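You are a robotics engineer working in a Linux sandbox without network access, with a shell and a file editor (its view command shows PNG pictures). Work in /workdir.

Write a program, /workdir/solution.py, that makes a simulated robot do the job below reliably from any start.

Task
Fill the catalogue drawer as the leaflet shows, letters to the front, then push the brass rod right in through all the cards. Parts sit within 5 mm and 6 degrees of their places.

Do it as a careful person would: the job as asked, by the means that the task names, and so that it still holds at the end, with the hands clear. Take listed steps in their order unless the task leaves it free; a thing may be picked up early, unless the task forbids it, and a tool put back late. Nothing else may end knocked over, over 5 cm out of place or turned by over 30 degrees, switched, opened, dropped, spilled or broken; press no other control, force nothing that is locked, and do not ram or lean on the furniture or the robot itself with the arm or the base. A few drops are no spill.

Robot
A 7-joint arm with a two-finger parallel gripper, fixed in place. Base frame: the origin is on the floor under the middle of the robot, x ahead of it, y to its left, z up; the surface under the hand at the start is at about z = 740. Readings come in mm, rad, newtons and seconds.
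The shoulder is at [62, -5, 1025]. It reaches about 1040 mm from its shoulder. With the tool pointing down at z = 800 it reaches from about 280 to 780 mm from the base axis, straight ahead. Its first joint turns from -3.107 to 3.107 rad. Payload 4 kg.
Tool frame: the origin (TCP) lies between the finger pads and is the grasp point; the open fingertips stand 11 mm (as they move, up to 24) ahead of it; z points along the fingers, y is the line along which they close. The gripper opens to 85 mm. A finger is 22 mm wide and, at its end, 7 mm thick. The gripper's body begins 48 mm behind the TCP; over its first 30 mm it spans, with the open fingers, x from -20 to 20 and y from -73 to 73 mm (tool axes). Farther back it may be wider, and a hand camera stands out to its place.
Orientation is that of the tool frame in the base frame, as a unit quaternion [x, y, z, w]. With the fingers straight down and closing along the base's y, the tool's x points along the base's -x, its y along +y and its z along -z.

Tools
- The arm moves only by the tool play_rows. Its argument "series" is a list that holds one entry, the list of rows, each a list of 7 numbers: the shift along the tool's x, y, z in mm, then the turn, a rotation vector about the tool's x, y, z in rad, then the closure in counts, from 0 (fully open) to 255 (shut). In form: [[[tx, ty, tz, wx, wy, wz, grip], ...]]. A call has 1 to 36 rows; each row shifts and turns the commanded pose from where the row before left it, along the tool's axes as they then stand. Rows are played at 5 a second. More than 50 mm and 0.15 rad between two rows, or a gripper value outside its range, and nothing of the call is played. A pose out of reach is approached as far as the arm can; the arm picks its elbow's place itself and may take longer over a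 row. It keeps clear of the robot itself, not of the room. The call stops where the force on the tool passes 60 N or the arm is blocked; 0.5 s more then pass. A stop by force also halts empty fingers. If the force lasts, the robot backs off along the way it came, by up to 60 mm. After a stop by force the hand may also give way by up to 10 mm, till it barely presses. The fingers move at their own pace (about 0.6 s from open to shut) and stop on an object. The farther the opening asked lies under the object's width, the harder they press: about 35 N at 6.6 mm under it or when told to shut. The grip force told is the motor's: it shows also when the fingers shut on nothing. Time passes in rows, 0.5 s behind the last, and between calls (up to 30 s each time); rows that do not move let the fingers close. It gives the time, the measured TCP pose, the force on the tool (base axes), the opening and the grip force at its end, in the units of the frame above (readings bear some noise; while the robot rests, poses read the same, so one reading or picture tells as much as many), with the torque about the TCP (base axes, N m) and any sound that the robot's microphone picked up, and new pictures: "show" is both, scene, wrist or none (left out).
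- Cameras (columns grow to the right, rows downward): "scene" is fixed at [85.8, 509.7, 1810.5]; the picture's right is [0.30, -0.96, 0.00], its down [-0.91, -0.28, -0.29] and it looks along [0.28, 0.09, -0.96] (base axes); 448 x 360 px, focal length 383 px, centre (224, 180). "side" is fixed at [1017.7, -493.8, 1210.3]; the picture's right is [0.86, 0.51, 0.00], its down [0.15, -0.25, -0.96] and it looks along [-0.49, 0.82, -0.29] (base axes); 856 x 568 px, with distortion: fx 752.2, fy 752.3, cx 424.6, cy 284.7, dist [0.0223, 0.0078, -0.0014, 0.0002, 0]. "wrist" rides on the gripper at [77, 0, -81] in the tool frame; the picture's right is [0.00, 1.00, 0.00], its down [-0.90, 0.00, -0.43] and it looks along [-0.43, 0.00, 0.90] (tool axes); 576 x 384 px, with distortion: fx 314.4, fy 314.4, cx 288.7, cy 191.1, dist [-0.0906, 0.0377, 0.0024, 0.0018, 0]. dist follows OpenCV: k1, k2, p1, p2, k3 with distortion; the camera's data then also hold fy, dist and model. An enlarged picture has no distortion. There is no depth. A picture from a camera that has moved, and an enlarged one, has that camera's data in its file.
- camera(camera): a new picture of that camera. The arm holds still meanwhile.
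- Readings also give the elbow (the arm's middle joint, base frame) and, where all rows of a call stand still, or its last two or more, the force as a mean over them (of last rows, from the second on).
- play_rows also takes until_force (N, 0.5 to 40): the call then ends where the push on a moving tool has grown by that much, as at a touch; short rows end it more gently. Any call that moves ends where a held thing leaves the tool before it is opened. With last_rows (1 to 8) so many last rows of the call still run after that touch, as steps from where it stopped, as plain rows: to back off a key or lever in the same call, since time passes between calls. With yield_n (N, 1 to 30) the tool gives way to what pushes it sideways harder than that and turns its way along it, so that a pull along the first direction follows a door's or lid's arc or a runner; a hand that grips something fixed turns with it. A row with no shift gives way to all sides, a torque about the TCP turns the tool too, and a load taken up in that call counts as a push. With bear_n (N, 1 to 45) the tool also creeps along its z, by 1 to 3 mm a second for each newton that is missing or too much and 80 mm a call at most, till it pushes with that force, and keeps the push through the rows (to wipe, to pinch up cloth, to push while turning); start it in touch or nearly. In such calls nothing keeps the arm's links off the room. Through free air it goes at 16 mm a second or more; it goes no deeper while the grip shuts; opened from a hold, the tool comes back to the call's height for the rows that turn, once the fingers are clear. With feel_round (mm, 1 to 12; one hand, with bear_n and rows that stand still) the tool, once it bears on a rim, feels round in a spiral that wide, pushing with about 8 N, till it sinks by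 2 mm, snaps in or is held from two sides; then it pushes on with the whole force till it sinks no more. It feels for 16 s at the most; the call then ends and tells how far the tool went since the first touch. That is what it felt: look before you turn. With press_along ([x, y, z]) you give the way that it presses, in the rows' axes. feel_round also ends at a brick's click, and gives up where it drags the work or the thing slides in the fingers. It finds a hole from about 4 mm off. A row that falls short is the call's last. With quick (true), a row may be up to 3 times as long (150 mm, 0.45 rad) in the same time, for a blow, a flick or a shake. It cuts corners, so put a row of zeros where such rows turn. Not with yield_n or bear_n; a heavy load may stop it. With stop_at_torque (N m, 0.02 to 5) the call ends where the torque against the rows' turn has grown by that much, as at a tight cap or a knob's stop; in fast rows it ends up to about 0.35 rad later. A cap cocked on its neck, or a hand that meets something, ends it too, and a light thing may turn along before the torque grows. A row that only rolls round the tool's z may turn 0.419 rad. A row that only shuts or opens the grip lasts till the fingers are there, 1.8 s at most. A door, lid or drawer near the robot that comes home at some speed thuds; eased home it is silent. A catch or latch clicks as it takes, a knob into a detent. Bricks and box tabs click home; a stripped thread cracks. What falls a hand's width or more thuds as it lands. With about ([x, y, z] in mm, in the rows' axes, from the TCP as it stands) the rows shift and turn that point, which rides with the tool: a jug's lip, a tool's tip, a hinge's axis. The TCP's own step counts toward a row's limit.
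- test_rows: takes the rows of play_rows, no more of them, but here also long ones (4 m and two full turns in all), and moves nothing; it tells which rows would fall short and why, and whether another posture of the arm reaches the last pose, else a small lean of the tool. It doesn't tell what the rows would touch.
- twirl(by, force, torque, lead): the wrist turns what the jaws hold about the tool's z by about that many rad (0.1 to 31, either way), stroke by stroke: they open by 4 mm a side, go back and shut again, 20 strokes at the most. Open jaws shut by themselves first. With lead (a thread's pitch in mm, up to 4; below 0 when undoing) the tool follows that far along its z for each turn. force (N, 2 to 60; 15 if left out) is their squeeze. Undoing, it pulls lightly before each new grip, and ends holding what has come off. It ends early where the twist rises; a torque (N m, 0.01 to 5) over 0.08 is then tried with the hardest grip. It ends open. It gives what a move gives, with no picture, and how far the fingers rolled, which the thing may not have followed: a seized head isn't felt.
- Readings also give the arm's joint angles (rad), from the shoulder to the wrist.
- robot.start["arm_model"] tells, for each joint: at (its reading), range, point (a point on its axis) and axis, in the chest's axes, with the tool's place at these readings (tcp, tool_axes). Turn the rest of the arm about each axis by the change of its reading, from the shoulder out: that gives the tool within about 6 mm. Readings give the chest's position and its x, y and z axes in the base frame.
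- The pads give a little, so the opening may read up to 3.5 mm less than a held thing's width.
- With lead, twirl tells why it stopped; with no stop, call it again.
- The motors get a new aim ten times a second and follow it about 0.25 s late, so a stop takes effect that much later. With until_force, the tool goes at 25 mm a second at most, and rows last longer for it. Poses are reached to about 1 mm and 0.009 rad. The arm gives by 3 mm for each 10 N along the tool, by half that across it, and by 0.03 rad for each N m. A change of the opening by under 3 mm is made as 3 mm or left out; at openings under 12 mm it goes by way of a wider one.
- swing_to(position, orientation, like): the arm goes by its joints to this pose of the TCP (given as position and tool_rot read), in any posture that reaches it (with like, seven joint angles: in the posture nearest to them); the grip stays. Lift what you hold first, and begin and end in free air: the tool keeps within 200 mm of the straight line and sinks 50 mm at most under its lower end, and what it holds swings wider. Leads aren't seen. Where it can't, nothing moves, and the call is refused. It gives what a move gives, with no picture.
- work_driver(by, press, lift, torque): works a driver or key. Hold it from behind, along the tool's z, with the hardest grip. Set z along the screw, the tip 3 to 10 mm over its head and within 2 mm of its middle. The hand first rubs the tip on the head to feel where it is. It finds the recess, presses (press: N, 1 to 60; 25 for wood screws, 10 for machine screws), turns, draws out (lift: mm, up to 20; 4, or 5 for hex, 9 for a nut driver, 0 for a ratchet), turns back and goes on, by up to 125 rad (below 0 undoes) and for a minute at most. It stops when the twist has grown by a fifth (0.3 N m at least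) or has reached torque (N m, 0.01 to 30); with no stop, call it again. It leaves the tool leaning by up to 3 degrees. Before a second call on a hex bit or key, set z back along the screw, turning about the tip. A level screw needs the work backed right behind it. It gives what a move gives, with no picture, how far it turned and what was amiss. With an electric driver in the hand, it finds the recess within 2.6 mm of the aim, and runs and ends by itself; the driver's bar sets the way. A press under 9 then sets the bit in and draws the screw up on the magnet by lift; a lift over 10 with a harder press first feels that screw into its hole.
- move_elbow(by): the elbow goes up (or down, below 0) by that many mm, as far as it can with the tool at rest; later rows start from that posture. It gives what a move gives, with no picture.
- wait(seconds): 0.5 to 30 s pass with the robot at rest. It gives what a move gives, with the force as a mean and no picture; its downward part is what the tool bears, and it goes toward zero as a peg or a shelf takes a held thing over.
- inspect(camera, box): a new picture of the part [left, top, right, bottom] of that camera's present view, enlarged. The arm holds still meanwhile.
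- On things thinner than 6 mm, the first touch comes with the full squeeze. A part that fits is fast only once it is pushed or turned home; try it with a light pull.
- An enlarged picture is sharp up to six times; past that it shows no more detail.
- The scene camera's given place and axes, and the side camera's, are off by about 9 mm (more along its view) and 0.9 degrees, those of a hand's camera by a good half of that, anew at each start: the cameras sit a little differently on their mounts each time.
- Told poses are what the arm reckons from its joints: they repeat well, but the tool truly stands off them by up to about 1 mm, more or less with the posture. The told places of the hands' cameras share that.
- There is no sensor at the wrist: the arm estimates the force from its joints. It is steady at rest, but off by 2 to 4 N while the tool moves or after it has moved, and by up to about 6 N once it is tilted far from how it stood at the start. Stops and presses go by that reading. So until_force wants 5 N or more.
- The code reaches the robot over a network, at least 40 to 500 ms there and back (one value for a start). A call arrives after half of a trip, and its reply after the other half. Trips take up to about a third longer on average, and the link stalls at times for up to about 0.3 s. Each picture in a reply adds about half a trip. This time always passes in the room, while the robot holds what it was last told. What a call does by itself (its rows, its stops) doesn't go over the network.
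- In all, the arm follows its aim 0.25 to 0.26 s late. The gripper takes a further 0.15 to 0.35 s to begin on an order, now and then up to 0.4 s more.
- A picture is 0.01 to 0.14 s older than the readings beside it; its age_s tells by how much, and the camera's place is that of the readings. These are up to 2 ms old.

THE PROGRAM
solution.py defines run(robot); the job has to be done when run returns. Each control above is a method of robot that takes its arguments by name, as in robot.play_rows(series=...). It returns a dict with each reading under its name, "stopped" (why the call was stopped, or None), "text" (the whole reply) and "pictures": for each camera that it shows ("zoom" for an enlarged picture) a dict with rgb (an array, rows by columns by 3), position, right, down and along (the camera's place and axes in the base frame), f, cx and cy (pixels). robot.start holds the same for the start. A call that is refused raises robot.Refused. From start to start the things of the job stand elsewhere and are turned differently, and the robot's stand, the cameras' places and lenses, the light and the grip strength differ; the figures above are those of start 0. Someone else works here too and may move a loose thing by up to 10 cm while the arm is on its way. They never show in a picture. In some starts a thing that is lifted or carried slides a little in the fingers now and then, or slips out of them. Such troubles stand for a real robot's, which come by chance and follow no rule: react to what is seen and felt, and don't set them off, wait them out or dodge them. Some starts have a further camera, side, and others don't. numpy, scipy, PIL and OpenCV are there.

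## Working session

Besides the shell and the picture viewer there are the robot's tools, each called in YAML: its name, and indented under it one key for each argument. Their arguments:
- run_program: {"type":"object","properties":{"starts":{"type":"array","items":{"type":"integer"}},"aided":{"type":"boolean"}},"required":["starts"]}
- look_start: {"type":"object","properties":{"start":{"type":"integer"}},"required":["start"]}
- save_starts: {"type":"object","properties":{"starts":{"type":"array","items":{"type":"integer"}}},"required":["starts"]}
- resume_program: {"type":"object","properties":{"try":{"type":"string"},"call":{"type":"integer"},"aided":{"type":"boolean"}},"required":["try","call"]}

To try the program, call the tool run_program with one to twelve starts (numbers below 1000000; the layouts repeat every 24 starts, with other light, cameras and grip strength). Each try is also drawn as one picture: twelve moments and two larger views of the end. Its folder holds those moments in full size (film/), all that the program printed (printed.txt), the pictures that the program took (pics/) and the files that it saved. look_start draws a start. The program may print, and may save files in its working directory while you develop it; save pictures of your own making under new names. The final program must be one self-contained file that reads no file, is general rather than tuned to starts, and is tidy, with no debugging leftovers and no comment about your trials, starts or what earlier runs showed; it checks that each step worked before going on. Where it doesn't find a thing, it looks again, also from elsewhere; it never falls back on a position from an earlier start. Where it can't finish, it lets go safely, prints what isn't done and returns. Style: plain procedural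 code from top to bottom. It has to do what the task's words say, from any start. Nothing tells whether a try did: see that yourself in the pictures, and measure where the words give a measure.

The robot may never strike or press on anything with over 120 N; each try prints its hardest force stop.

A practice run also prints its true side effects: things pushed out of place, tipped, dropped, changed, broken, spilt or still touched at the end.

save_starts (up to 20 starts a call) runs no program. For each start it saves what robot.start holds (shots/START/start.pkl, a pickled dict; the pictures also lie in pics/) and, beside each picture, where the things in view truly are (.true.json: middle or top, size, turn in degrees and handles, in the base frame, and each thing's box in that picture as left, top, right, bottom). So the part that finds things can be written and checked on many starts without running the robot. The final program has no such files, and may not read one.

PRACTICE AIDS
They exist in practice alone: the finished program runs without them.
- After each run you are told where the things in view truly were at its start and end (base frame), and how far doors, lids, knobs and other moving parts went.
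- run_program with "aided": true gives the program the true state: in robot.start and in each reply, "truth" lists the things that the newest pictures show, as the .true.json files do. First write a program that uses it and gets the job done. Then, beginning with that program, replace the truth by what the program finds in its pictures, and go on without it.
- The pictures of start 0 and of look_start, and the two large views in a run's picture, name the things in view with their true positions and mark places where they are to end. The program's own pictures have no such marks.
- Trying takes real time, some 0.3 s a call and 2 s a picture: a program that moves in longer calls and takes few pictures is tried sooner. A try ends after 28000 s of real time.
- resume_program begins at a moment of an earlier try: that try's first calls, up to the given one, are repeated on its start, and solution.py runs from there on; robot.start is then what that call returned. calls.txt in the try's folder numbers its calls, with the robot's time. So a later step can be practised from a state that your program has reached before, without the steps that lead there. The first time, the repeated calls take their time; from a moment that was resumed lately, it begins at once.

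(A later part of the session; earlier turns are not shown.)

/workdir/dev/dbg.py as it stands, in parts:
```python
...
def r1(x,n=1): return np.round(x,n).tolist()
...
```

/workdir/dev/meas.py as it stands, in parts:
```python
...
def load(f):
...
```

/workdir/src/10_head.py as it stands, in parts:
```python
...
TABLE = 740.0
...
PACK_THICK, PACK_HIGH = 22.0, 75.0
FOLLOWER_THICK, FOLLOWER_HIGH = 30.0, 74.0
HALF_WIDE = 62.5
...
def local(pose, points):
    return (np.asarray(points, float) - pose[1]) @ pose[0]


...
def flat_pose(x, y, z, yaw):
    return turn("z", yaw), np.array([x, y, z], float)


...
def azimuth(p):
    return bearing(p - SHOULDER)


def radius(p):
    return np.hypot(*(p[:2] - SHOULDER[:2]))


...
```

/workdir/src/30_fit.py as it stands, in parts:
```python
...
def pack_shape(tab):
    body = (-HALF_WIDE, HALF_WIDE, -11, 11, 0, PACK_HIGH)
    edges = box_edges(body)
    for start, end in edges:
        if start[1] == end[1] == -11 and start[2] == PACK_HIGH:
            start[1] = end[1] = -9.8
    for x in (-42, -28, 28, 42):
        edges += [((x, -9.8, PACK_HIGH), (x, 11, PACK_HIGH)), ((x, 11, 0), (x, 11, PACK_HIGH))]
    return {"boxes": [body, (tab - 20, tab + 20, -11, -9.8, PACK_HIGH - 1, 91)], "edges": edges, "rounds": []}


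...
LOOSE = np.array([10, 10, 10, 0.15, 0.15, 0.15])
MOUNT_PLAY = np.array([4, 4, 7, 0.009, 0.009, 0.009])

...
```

View /workdir/pics/a.png

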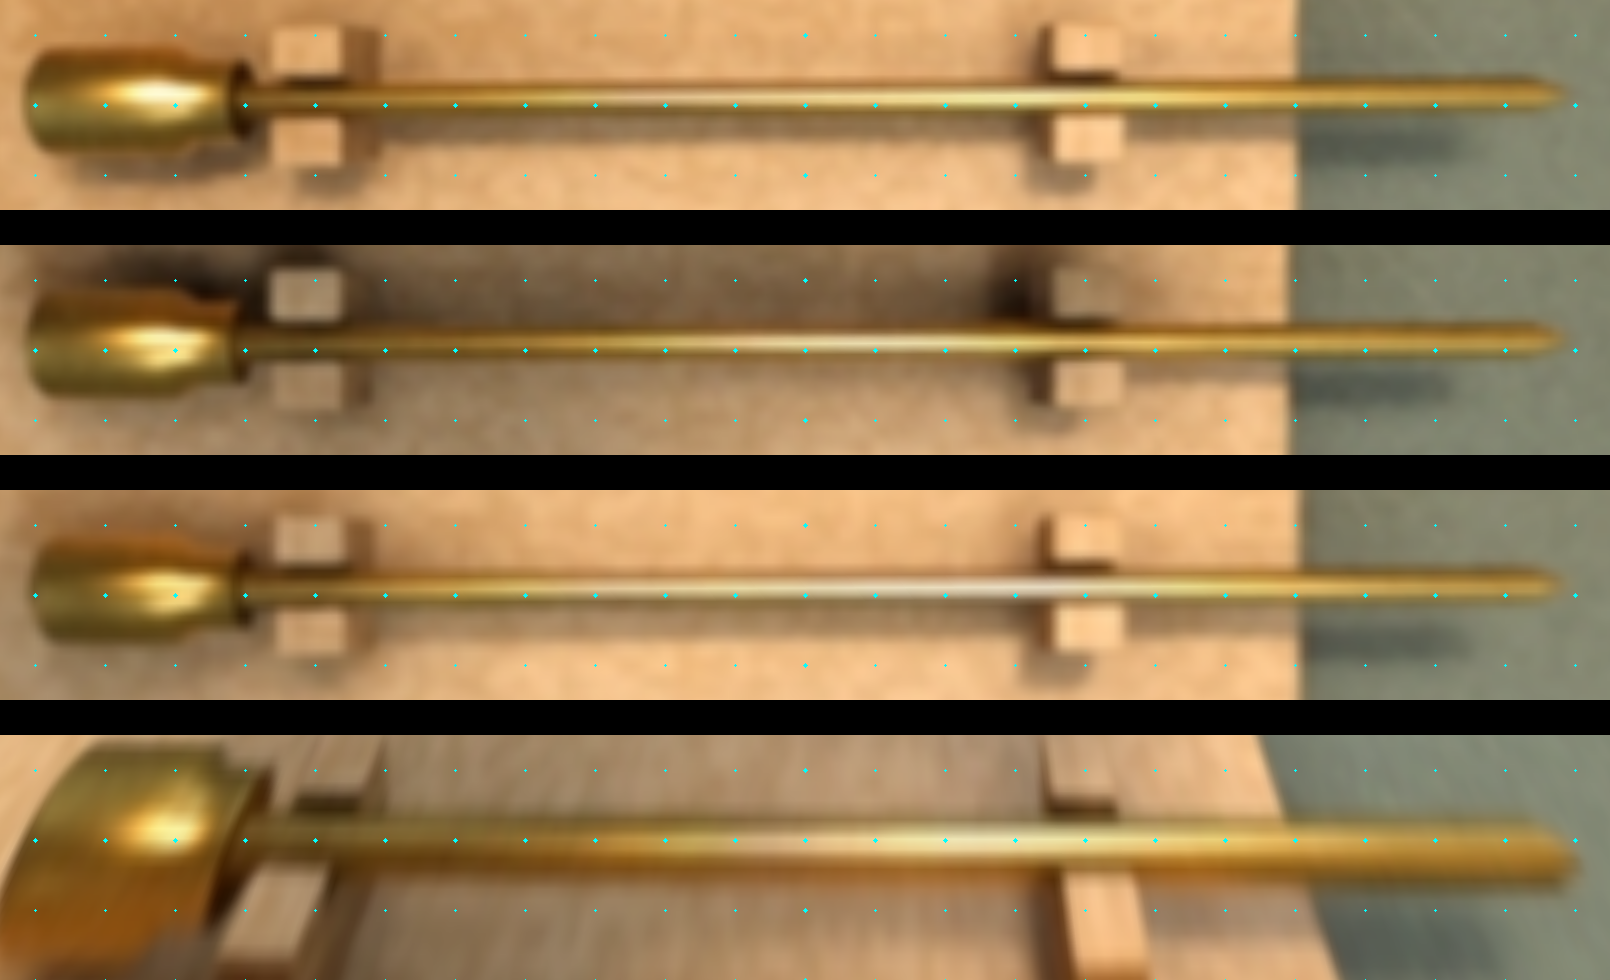

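View /workdir/pics/b.png

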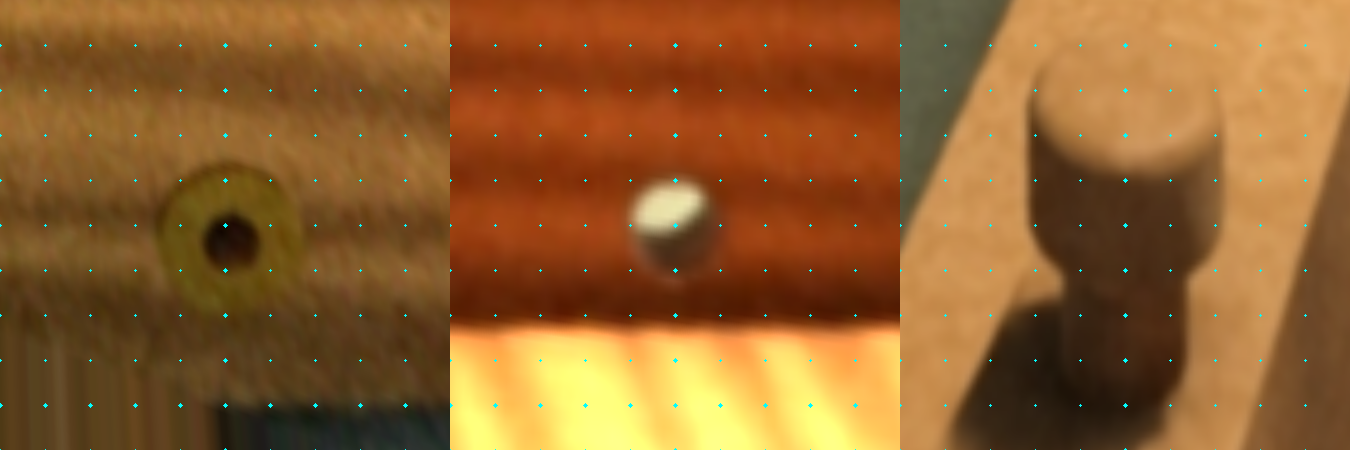

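```bash
cd /workdir
sed -i 's/for x in (-42, -28, 28, 42)/for x in (-41, -27, 27, 41)/; s/FOLLOWER_THICK, FOLLOWER_HIGH = 30.0, 74.0/FOLLOWER_THICK, FOLLOWER_HIGH = 30.0, 70.0/; s/MOUNT_PLAY = np.array(\[4, 4, 7/MOUNT_PLAY = np.array([5, 5, 9/' src/*.py
python t2.py | tail -7; cat > t3.py <<'E'
exec(open('dev/off.py').read())
import json
for s in range(24):
    d=pickle.load(open(f'shots/{s}/start.pkl','rb')); t={}
    for f in glob.glob(f'shots/{s}/pics/*.true.json'): t.update({x['name']:x for x in json.load(open(f))['things']})
    c=d['pictures']['scene']; hit=c['position']+c['along']*(TABLE-c['position'][2])/c['along'][2]
    C=lambda n:np.array(t[n]['centre'])
    mid=(C('red card pack')+C('grey card pack'))/2; F=flat_pose(*mid,azimuth(mid)-90)
    w=d['pictures']['wrist']
    L=t.get('catalogue leaflet')
    print(s,'f',w['f'],w['cy'],w['rgb'].shape[:2],'azhit',round(azimuth(hit)-azimuth(mid)),'r',round(radius(mid)),'az',round(azimuth(mid)),'gap',round(np.linalg.norm(C('red card pack')-C('grey card pack'))-160),'D',r1(local(F,C('catalogue drawer'))[:2],0),'L',L and (r1(local(F,L['centre'])[:2],0),L['size'],L['tilt']))
E
python t3.py
```

```text
   [41.0, 11.0, 0.0] [41.0, 11.0, 75.0] 18 [-0.1, -0.1, -0.0] 0.18
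['follower']
   [-62.5, -15.0, 70.0] [62.5, -15.0, 70.0] 4 [-0.0, 0.1, -0.2] 0.12
   [-62.5, 15.0, 70.0] [62.5, 15.0, 70.0] 4 [-0.0, -0.1, -0.2] 0.18
   [-62.5, -15.0, 70.0] [-62.5, 15.0, 70.0] 4 [0.3, 0.0, 0.2] 0.17
   [62.5, -15.0, 70.0] [62.5, 15.0, 70.0] 3 [0.0, 0.0, -0.2] 0.17
   [-62.5, 15.0, 0.0] [-62.5, 15.0, 70.0] 3 [-0.1, -0.2, 0.0] 0.29
0 f 314.4 191.1 (384, 576) azhit 7 r 625 az 55 gap 294 D [-11.0, 46.0] L None
1 f 314.4 191.1 (384, 576) azhit 7 r 526 az 46 gap 271 D [-11.0, 111.0] L None
2 f 314.4 191.1 (384, 576) azhit 6 r 508 az 69 gap 286 D [55.0, 137.0] L None
3 f 314.4 191.1 (384, 576) azhit 5 r 533 az 61 gap 278 D [45.0, 150.0] L None
4 f 314.4 191.1 (384, 576) azhit 4 r 475 az 52 gap 299 D [11.0, 109.0] L None
5 f 314.4 191.1 (384, 576) azhit 5 r 467 az 52 gap 285 D [28.0, 143.0] L None
6 f 314.4 191.1 (384, 576) azhit 8 r 433 az 61 gap 288 D [42.0, 78.0] L None
7 f 314.4 191.1 (384, 576) azhit 3 r 508 az 46 gap 278 D [21.0, 150.0] L None
8 f 314.4 191.1 (384, 576) azhit 2 r 424 az 45 gap 285 D [-5.0, 98.0] L None
9 f 314.4 191.1 (384, 576) azhit 7 r 485 az 58 gap 299 D [16.0, 118.0] L None
10 f 314.4 191.1 (384, 576) azhit 1 r 507 az 14 gap 257 D [61.0, 152.0] L None
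11 f 314.4 191.1 (384, 576) azhit 7 r 577 az 57 gap 272 D [41.0, 138.0] L None
12 f 314.4 191.1 (384, 576) azhit 5 r 537 az 56 gap 273 D [3.0, 50.0] L None
13 f 314.4 191.1 (384, 576) azhit 4 r 527 az 59 gap 262 D [51.0, 127.0] L None
14 f 314.4 191.1 (384, 576) azhit 5 r 572 az 51 gap 273 D [5.0, 86.0] L None
15 f 314.4 191.1 (384, 576) azhit 6 r 516 az 70 gap 277 D [66.0, 128.0] L ([275.0, 271.0], [420.0, 193.0, 265.0], 0)
16 f 314.4 191.1 (384, 576) azhit 10 r 553 az 63 gap 285 D [20.0, 109.0] L None
17 f 314.4 191.1 (384, 576) azhit 5 r 582 az 56 gap 253 D [33.0, 124.0] L None
18 f 314.4 191.1 (384, 576) azhit 4 r 578 az 55 gap 279 D [13.0, 135.0] L None
19 f 314.4 191.1 (384, 576) azhit 6 r 590 az 60 gap 285 D [52.0, 120.0] L None
20 f 314.4 191.1 (384, 576) azhit 2 r 574 az 47 gap 276 D [23.0, 143.0] L None
21 f 314.4 191.1 (384, 576) azhit 0 r 513 az 70 gap 275 D [55.0, 126.0] L None
22 f 314.4 191.1 (384, 576) azhit 1 r 447 az 65 gap 276 D [22.0, 122.0] L None
23 f 314.4 191.1 (384, 576) azhit 5 r 509 az 69 gap 273 D [38.0, 113.0] L None
```

```bash
cd /workdir; ls; cat mk; wc -l src/* dev/*
```

```text
__pycache__
dev
m6.pkl
mk
pics
runs
shots
solution.py
src
start0
t0.py
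t1.py
t1.txt
t2.py
t3.py
#!/bin/bash
cd /workdir; cat src/*.py "$@" > solution.py; python -m py_compile solution.py
  113 src/10_head.py
   84 src/20_move.py
  222 src/30_fit.py
   43 src/35_search.py
   60 dev/base.py
   32 dev/dbg.py
   66 dev/e1.py
   11 dev/e2.py
   13 dev/e3.py
   86 dev/meas.py
   11 dev/mont.py
   28 dev/off.py
  769 total
```

```bash
cd /workdir; cat src/10_head.py src/20_move.py
```

```text
"""Fill the card catalogue drawer as its leaflet shows and push the brass rod home.

Lengths are in mm and angles in degrees. A pose is a pair (R, p) in the base frame.
A thing's own frame has its origin in the middle of its underside, x along its
width, y towards its back and z up.
"""
import cv2
import numpy as np
from scipy.optimize import linear_sum_assignment
from scipy.spatial.transform import Rotation

TABLE = 740.0
BOARD = TABLE + 12.0
SHOULDER = np.array([62.0, 0.0, 1025.0])
WRIST_BACK = 309.5
UP = np.array([0.0, 0.0, 1.0])
FINGERS_DOWN = np.diag([-1.0, 1.0, -1.0])
CAMERA_AT = np.array([77.0, 0.0, -81.0])
CAMERA_ALONG = np.array([-0.4305, 0.0, 0.9025])
CAMERA_LEAN = 25.5
SHUT = -10.0

# The packs from front to back, with the place of each tab across the pack.
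PACKS = {"red": -42.5, "yellow": 0.0, "green": 42.5, "blue": -42.5, "pink": 0.0, "grey": 42.5}
PACK_THICK, PACK_HIGH = 22.0, 75.0
FOLLOWER_THICK, FOLLOWER_HIGH = 30.0, 70.0
HALF_WIDE = 62.5

# The drawer: outer and inner faces along y, and the heights of floor, rim and front.
FRONT_OUT, FRONT_IN, BACK_IN, BACK_OUT = -94.5, -80.5, 84.5, 94.5
FLOOR, RIM, FRONT_HIGH = 8.0, 50.0, 98.0

arm = {}
things = {}
mount = np.zeros(6)


class Trouble(Exception):
    """A step did not work and cannot be made good."""


# ---------------------------------------------------------------- geometry

def turn(axis, degrees):
    axis = np.eye(3)["xyz".index(axis)] if isinstance(axis, str) else axis / np.linalg.norm(axis)
    return Rotation.from_rotvec(axis * np.radians(degrees)).as_matrix()


def chain(a, b):
    return a[0] @ b[0], a[0] @ b[1] + a[1]


def inverse(a):
    return a[0].T, -a[0].T @ a[1]


def at(pose, points):
    return np.asarray(points, float) @ pose[0].T + pose[1]


def local(pose, points):
    return (np.asarray(points, float) - pose[1]) @ pose[0]


def raised(pose, by):
    return pose[0], pose[1] + by * UP


def flat_pose(x, y, z, yaw):
    return turn("z", yaw), np.array([x, y, z], float)


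def bearing(v):
    return np.degrees(np.arctan2(v[1], v[0]))


def azimuth(p):
    return bearing(p - SHOULDER)


def radius(p):
    return np.hypot(*(p[:2] - SHOULDER[:2]))


def nearest_angle(angle, to=0.0):
    return to + (angle - to + 180) % 360 - 180


def angle_between(Ra, Rb):
    return np.degrees(Rotation.from_matrix(Ra.T @ Rb).magnitude())


def hand_axes(heading, pitch=0.0):
    """Fingers down and the camera looking along the heading; pitch tips the fingers that way."""
    return turn("z", heading) @ turn("y", -pitch) @ FINGERS_DOWN


def lean_and_heading(R):
    axis = np.cross(-UP, R[:, 2])
    size = np.linalg.norm(axis)
    lean = axis / max(size, 1e-9) * np.arctan2(size, -R[2, 2])
    return lean, bearing((Rotation.from_rotvec(-lean).as_matrix() @ R @ FINGERS_DOWN)[:, 0])


def stretch(pose):
    """The distance of the wrist from the shoulder."""
    return np.linalg.norm(at(pose, [0, 0, -WRIST_BACK]) - SHOULDER)


def tip_ahead(width):
    """How far the fingertips stand ahead of the TCP at this opening."""
    return np.interp(width, [0, 22, 45, 65, 85], [24.4, 24.2, 22, 18, 11])


# ---------------------------------------------------------------- moving

def note(reply):
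    """Keep the readings, and follow the commanded pose, which the arm meets only to about 1 mm."""
    pose = Rotation.from_quat(reply["tool_rot"]).as_matrix(), np.array(reply["position"], float)
    aim = arm.get("aim", pose)
    lost = reply["stopped"] or np.linalg.norm(aim[1] - pose[1]) > 4 or angle_between(aim[0], pose[0]) > 1.5
    share = 1.0 if lost else 0.25
    towards = Rotation.from_matrix(pose[0] @ aim[0].T).as_rotvec()
    arm["aim"] = Rotation.from_rotvec(share * towards).as_matrix() @ aim[0], aim[1] + share * (pose[1] - aim[1])
    arm.update(pose=pose, width=reply["width"], force=np.array(reply["wrist_force"]),
               roll=np.degrees(reply["joint angles"][6]), stopped=reply["stopped"])
    return reply


def path(poses, step, swing):
    """Close poses from the present aim through the given ones, never past the last joint's end."""
    lean, heading = lean_and_heading(arm["aim"][0])
    p = arm["aim"][1]
    heading = nearest_angle(heading, azimuth(p) + arm["roll"] - 180)
    out = []
    for R, goal in poses:
        goal_lean, goal_heading = lean_and_heading(R)
        goal_heading = nearest_angle(goal_heading, heading)
        if abs(goal_heading - azimuth(goal) + 180) > 195:
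            goal_heading = nearest_angle(goal_heading, azimuth(goal) - 180)
        sweep = np.degrees(np.linalg.norm(goal_lean - lean)) + abs(goal_heading - heading)
        count = int(max(1, np.ceil(np.linalg.norm(goal - p) / step), np.ceil(sweep / swing)))
        for t in np.arange(1, count + 1) / count:
            leaning = Rotation.from_rotvec(lean + t * (goal_lean - lean)).as_matrix()
            out.append((leaning @ hand_axes(heading + t * (goal_heading - heading)), p + t * (goal - p)))
        lean, heading, p = goal_lean, goal_heading, goal
    return out


def move(robot, *poses, width=None, step=40.0, swing=8.0, touch=None):
    """Move through the poses, at most step mm and swing degrees a row. True if it got there."""
    if width is not None:
        arm["grip"] = float(np.clip(255 * (1 - width / 85.3), 0, 255))
    points = path(poses, step, swing)
    extra = {"until_force": touch} if touch else {}
    for first in range(0, len(points), 36):
        rows, last = [], arm["aim"]
        for point in points[first:first + 36]:
            R, shift = chain(inverse(last), point)
            rows.append([float(v) for v in (*shift, *Rotation.from_matrix(R).as_rotvec(), arm["grip"])])
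            last = point
        reply = robot.play_rows(series=[rows], **extra)
        arm["aim"] = last
        note(reply)
        if arm["stopped"] or np.linalg.norm(arm["pose"][1] - last[1]) > 6:
            return False
    return True


def jaws(robot, width):
    """Set the opening with the arm at rest; returns the opening read."""
    arm["grip"] = float(np.clip(255 * (1 - width / 85.3), 0, 255))
    note(robot.play_rows(series=[[[0.0] * 6 + [arm["grip"]]] * 2]))
    return arm["width"]


def travel(robot, goal, height=930.0, width=None):
    """Go up, across and down to the goal."""
    R, p = arm["aim"]
    way = []
    if p[2] < height - 3:
        way.append(within_reach((R, np.r_[p[:2], height])))
    if goal[1][2] < height - 3:
        way.append(within_reach((goal[0], np.r_[goal[1][:2], height])))
    return move(robot, *way, goal, width=width)


def within_reach(pose):
    """The pose, drawn in towards the robot as far as the arm's length asks."""
    R, p = pose
    inward = -turn("z", azimuth(p))[:, 0]
    for _ in range(60):
        if stretch((R, p)) < 722:
            break
        p = p + 4 * inward
    return R, p
```

```bash
cd /workdir; cat src/30_fit.py src/35_search.py
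```

```text
# ---------------------------------------------------------------- shapes

def box_edges(box):
    low, high = np.array(box[0::2], float), np.array(box[1::2], float)
    edges = []
    for axis in range(3):
        for corner in np.ndindex(2, 2, 2):
            if corner[axis] == 0:
                start = np.where(corner, high, low)
                edges.append((start, np.where(np.arange(3) == axis, high, start)))
    return edges


def drawer_shape():
    front = (-75.5, 75.5, FRONT_OUT, FRONT_IN, 0, FRONT_HIGH)
    boxes = [front, (-71.5, -63.5, FRONT_IN, BACK_OUT, 0, RIM), (63.5, 71.5, FRONT_IN, BACK_OUT, 0, RIM),
             (-71.5, 71.5, BACK_IN, BACK_OUT, 0, RIM), (-71.5, 71.5, FRONT_IN, BACK_OUT, 0, FLOOR)]
    edges = [edge for edge in box_edges(front) if edge[1][2] > 0]
    for x, y, z in ((71.5, BACK_OUT, RIM), (63.5, BACK_IN, RIM), (63.5, BACK_IN, FLOOR)):
        edges += [((-x, FRONT_IN, z), (-x, y, z)), ((x, FRONT_IN, z), (x, y, z)), ((-x, y, z), (x, y, z))]
    edges += [((x, BACK_OUT, 0), (x, BACK_OUT, RIM)) for x in (-71.5, 71.5)]
    edges.append(((-63.5, FRONT_IN, FLOOR), (63.5, FRONT_IN, FLOOR)))
    return {"boxes": boxes, "edges": edges, "rounds": []}


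def pack_shape(tab):
    body = (-HALF_WIDE, HALF_WIDE, -11, 11, 0, PACK_HIGH)
    edges = box_edges(body)
    for start, end in edges:
        if start[1] == end[1] == -11 and start[2] == PACK_HIGH:
            start[1] = end[1] = -9.8
    for x in (-41, -27, 27, 41):
        edges += [((x, -9.8, PACK_HIGH), (x, 11, PACK_HIGH)), ((x, 11, 0), (x, 11, PACK_HIGH))]
    return {"boxes": [body, (tab - 20, tab + 20, -11, -9.8, PACK_HIGH - 1, 91)], "edges": edges, "rounds": []}


def follower_shape():
    body = (-HALF_WIDE, HALF_WIDE, -15, 15, 0, FOLLOWER_HIGH)
    return {"boxes": [body, (-9, 9, -9, 9, FOLLOWER_HIGH, 100)], "edges": box_edges(body), "rounds": []}


def hand_boxes(width):
    """Boxes in the tool's frame that enclose the fingers and their links."""
    inner, tip = width / 2, tip_ahead(width)
    boxes = []
    for low, high, half, z0, z1 in ((inner - 1, inner + 14, 12.5, tip - 38, tip + 1.5),
                                    (min(inner, 8) - 2, inner + 31, 19, -60, tip - 36)):
        boxes += [(-half, half, low, high, z0, z1), (-half, half, -high, -low, z0, z1)]
    return boxes


SHAPES = {"drawer": drawer_shape(), "follower": follower_shape()}
SHAPES.update({name: pack_shape(tab) for name, tab in PACKS.items()})


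# ---------------------------------------------------------------- fitting shapes to pictures

def snap(robot, zoom=1.0, centre=None):
    """An undistorted picture from the hand camera, enlarged round a point if one is given."""
    wide, high = arm["frame"]
    half = np.array([wide, high]) / zoom / 2
    middle = np.array([wide, high]) / 2
    if centre is not None:
        x, y, z = local(arm["pose"], centre) - CAMERA_AT
        depth = np.array([x, y, z]) @ CAMERA_ALONG
        middle = middle + arm["focal"] / depth * np.array([y, CAMERA_ALONG[0] * z - CAMERA_ALONG[2] * x])
    middle = np.clip(middle, half, [wide, high] - half)
    reply = robot.inspect(camera="wrist", box=[float(v) for v in (*(middle - half), *(middle + half))])
    return prepare(reply["pictures"]["zoom"], arm["pose"], arm["width"])


def prepare(shot, tool, width):
    u, _, v = np.linalg.svd(np.column_stack([shot["right"], shot["down"], shot["along"]]))
    return {"told": (u @ v, np.array(shot["position"], float)), "f": shot["f"], "tool": tool, "width": width,
            "centre": np.array([shot["cx"], shot["cy"]]) - 0.5,
            "image": cv2.GaussianBlur(shot["rgb"].astype(np.float32), (0, 0), 0.7)}


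def eye(picture):
    """The camera's pose, corrected for the way it sits on its mount."""
    return chain(picture["told"], (Rotation.from_rotvec(mount[3:]).as_matrix(), mount[:3]))


def project(picture, points):
    seen = local(eye(picture), points)
    return picture["centre"] + picture["f"] * seen[..., :2] / np.maximum(seen[..., 2:], 1.0)


def behind(origin, points, pose, boxes):
    """Which points are hidden from the origin by the boxes."""
    origin, rays = local(pose, origin), (points - origin) @ pose[0]
    rays[np.abs(rays) < 1e-9] = 1e-9
    hidden = np.zeros(len(points), bool)
    for box in boxes:
        a, b = (np.array(box[0::2]) + 0.15 - origin) / rays, (np.array(box[1::2]) - 0.15 - origin) / rays
        enter, leave = np.minimum(a, b).max(1), np.maximum(a, b).min(1)
        hidden |= (enter < leave) & (enter < 1) & (leave > 0)
    return hidden


def visible(picture, points, scene, margin=6):
    origin, pixels = eye(picture)[1], project(picture, points)
    shown = (pixels > margin).all(1) & (pixels < np.array(picture["image"].shape[1::-1]) - margin).all(1)
    shown &= ~behind(origin, points, picture["tool"], hand_boxes(picture["width"]))
    for name, pose in scene.items():
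        shown &= ~behind(origin, points, pose, SHAPES[name]["boxes"])
    return shown


def outline(name, pose, origin):
    """Points along a thing's edges, and the edges' directions there."""
    edges = list(SHAPES[name]["edges"])
    for start, end, size in SHAPES[name]["rounds"]:
        side = np.cross(np.subtract(end, start), local(pose, origin) - start)
        side *= size / np.linalg.norm(side)
        edges += [(start + side, end + side), (start - side, end - side)]
    points, ways = [], []
    for start, end in np.array(edges, float):
        length = np.linalg.norm(end - start)
        count = max(3, int(length / 5))
        points.append(start + np.outer((np.arange(count) + 0.8) / (count + 0.6), end - start))
        ways.append(np.tile((end - start) / length, (count, 1)))
    return at(pose, np.vstack(points)), np.vstack(ways) @ pose[0].T


def colours_at(picture, pixels):
    pixels = pixels.astype(np.float32)
    return cv2.remap(picture["image"], pixels[..., 0], pixels[..., 1], cv2.INTER_LINEAR,
                     borderMode=cv2.BORDER_REPLICATE)


def match_edges(picture, name, scene, reach):
    """For each visible edge point: how far across the picture's edge lies (pixels) and how clear it is."""
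    origin = eye(picture)[1]
    points, ways = outline(name, scene[name], origin)
    shown = visible(picture, points, scene)
    points, ways = points[shown], ways[shown]
    if len(points) < 4:
        return None
    pixels = project(picture, points)
    along = project(picture, points + ways) - pixels
    along /= np.linalg.norm(along, axis=1, keepdims=True) + 1e-9
    across = along[:, ::-1] * [-1, 1]
    scale = picture["f"] / np.linalg.norm(points - origin, axis=1)
    span = np.clip(reach * np.median(scale), 2.0, 40.0)
    steps = np.arange(-np.ceil(span) - 1.5, np.ceil(span) + 1.6, 0.5)
    line = pixels[:, None] + steps[None, :, None] * across[:, None]
    profile = np.mean([colours_at(picture, line + k * along[:, None]) for k in (-3, -1.5, 0, 1.5, 3)], axis=0)
    slope = np.linalg.norm(profile[:, 2:] - profile[:, :-2], axis=2)
    clear = slope / (np.linalg.norm(profile[:, 1:-1], axis=2) + 45)
    steps = steps[1:-1]
    peak = (slope[:, 1:-1] >= slope[:, :-2]) & (slope[:, 1:-1] >= slope[:, 2:])
    merit = np.sqrt(clear[:, 1:-1]) * peak * np.exp(-0.5 * (steps[1:-1] / span) ** 2)
    rows, best = np.arange(len(points)), merit.argmax(1) + 1
    before, top, after = slope[rows, best - 1], slope[rows, best], slope[rows, best + 1]
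    offset = steps[best] + 0.5 * np.clip(0.5 * (before - after) / np.minimum(before - 2 * top + after, -1e-6), -1, 1)
    weight = np.clip((clear[rows, best] - 0.012) / 0.05, 0, 1) * (merit.max(1) > 0)
    return {"points": points, "across": across, "offset": offset, "weight": weight, "scale": scale}


RESTING = np.array([20, 20, 1e-3, 1e-6, 1e-6, 0.2])
LOOSE = np.array([10, 10, 10, 0.15, 0.15, 0.15])
MOUNT_PLAY = np.array([5, 5, 9, 0.009, 0.009, 0.009])


def fit(pictures, scene, play, reaches=(4, 3, 2, 1.5, 1, 1), calibrate=False):
    """Move the things named in play, as far as their play allows, until their edges meet the pictures'.

    The poses in scene are updated. Returns for each thing the share of its visible
    edges that is met, and the number of points that meet.
    """
    names = list(play)
    size = 6 * len(names) + 6
    spread = np.concatenate([play[name] for name in names] + [MOUNT_PLAY if calibrate else MOUNT_PLAY * 1e-6])
    moved = np.concatenate([np.zeros(size - 6), mount * calibrate])
    axes = {name: scene[name][0] if play[name][2] > 0.01 else np.eye(3) for name in names}
    met = {}
    for reach in reaches:
        blocks, met = [], {name: [0.0, 1e-9] for name in names}
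        for picture in pictures:
            R, origin = eye(picture)
            for index, name in enumerate(names):
                found = match_edges(picture, name, scene, reach)
                if found is None:
                    continue
                seen, across = (found["points"] - origin) @ R, found["across"]
                pull = np.column_stack([across, -(across * seen[:, :2]).sum(1) / seen[:, 2]])
                pull *= picture["f"] / seen[:, 2:]
                outside = pull @ R.T
                slopes = np.zeros((len(seen), size))
                slopes[:, 6 * index:6 * index + 3] = outside @ axes[name]
                slopes[:, 6 * index + 3:6 * index + 6] = np.cross(found["points"] - scene[name][1], outside) @ axes[name]
                slopes[:, -6:] = -np.column_stack([pull, np.cross(seen, pull)])
                blur = np.maximum(0.4, 0.3 * reach * found["scale"])
                blocks.append((slopes, found["offset"], found["weight"], blur))
                close = np.abs(found["offset"]) < np.maximum(1.0, 0.8 * found["scale"])
                met[name][0] += (found["weight"] * close).sum()
                met[name][1] += len(seen)
        if not blocks:
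            break
        slopes, offset, weight, blur = (np.concatenate(part) for part in zip(*blocks))
        slopes, change = slopes * spread, np.zeros(size)
        for widen in (3, 2, 1, 1):
            trust = weight / (1 + ((offset - slopes @ change) / (widen * blur)) ** 2) / (3 * blur) ** 2
            change = np.linalg.solve(slopes.T @ (slopes * trust[:, None]) + np.eye(size),
                                     slopes.T @ (trust * offset) - moved / spread)
        change *= spread
        moved += change
        for index, name in enumerate(names):
            shift, twist = change[6 * index:6 * index + 6].reshape(2, 3) @ axes[name].T
            scene[name] = Rotation.from_rotvec(twist).as_matrix() @ scene[name][0], scene[name][1] + shift
        if calibrate:
            mount[:] += change[-6:]
    return {name: (round(float(count / total), 2), int(count)) for name, (count, total) in met.items()}


def viewpoint(target, heading, slant, distance):
    """The hand's pose for a look at the target; slant is the view's angle from straight down, along the heading."""
    R = hand_axes(heading, slant - CAMERA_LEAN)
    return R, target - R @ (CAMERA_AT + distance * CAMERA_ALONG)


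# ---------------------------------------------------------------- finding things

def edge_field(image):
    """Each pixel's edge as a complex number: twice its direction as the angle, its clearness (0 to 1) as the size."""
    logs = np.log(image + 14)
    grey = logs.mean(2)
    tensor, power = 0, 0
    for layer in (0.55 * grey, logs[..., 0] - logs[..., 1], logs[..., 2] - logs[..., 1]):
        slope = cv2.Sobel(layer, cv2.CV_32F, 1, 0) / 8 + 1j * cv2.Sobel(layer, cv2.CV_32F, 0, 1) / 8
        tensor, power = tensor + slope ** 2, power + np.abs(slope) ** 2
    return (tensor / (power + 0.04 ** 2)).astype(np.complex64)


def shift_search(pictures, name, scene, reach=21.0, swing=6.0):
    """Slide and turn a resting thing to where its edges meet the pictures' best."""
    R, p = scene[name]
    shifts = np.arange(-reach, reach + 0.1, 1.5)
    shifts = np.stack(np.meshgrid(shifts, shifts, [0.0]), -1).reshape(-1, 3)
    angles = np.arange(-swing, swing + 0.1, 1.5)
    score = np.zeros((len(angles), len(shifts)))
    for picture in pictures:
        origin = eye(picture)[1]
        points, ways = outline(name, (R, p), origin)
        shown = np.flatnonzero(visible(picture, points, scene))[::2]
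        if len(shown) < 4:
            continue
        points, ways = points[shown], ways[shown]
        scale = picture["f"] / np.linalg.norm(p - origin)
        shrink = min(1.0, 1.1 / scale)
        field = edge_field(cv2.resize(picture["image"], None, fx=shrink, fy=shrink, interpolation=cv2.INTER_AREA))
        field = np.pad(field, 1)
        for index, angle in enumerate(angles):
            turned = at((turn("z", angle), p), points - p)
            along = project(picture, turned + ways @ turn("z", angle).T) - project(picture, turned)
            along = along[:, 0] + 1j * along[:, 1]
            pixels = ((project(picture, turned + shifts[:, None]) + 0.5) * shrink + 1).astype(int)
            found = field[np.clip(pixels[..., 1], 0, field.shape[0] - 1), np.clip(pixels[..., 0], 0, field.shape[1] - 1)]
            score[index] -= (found * np.conj(along / np.abs(along)) ** 2).real.sum(1)
    index, best = np.unravel_index(score.argmax(), score.shape)
    if score.max() > 0:
        scene[name] = turn("z", angles[index]) @ R, p + shifts[best]
```

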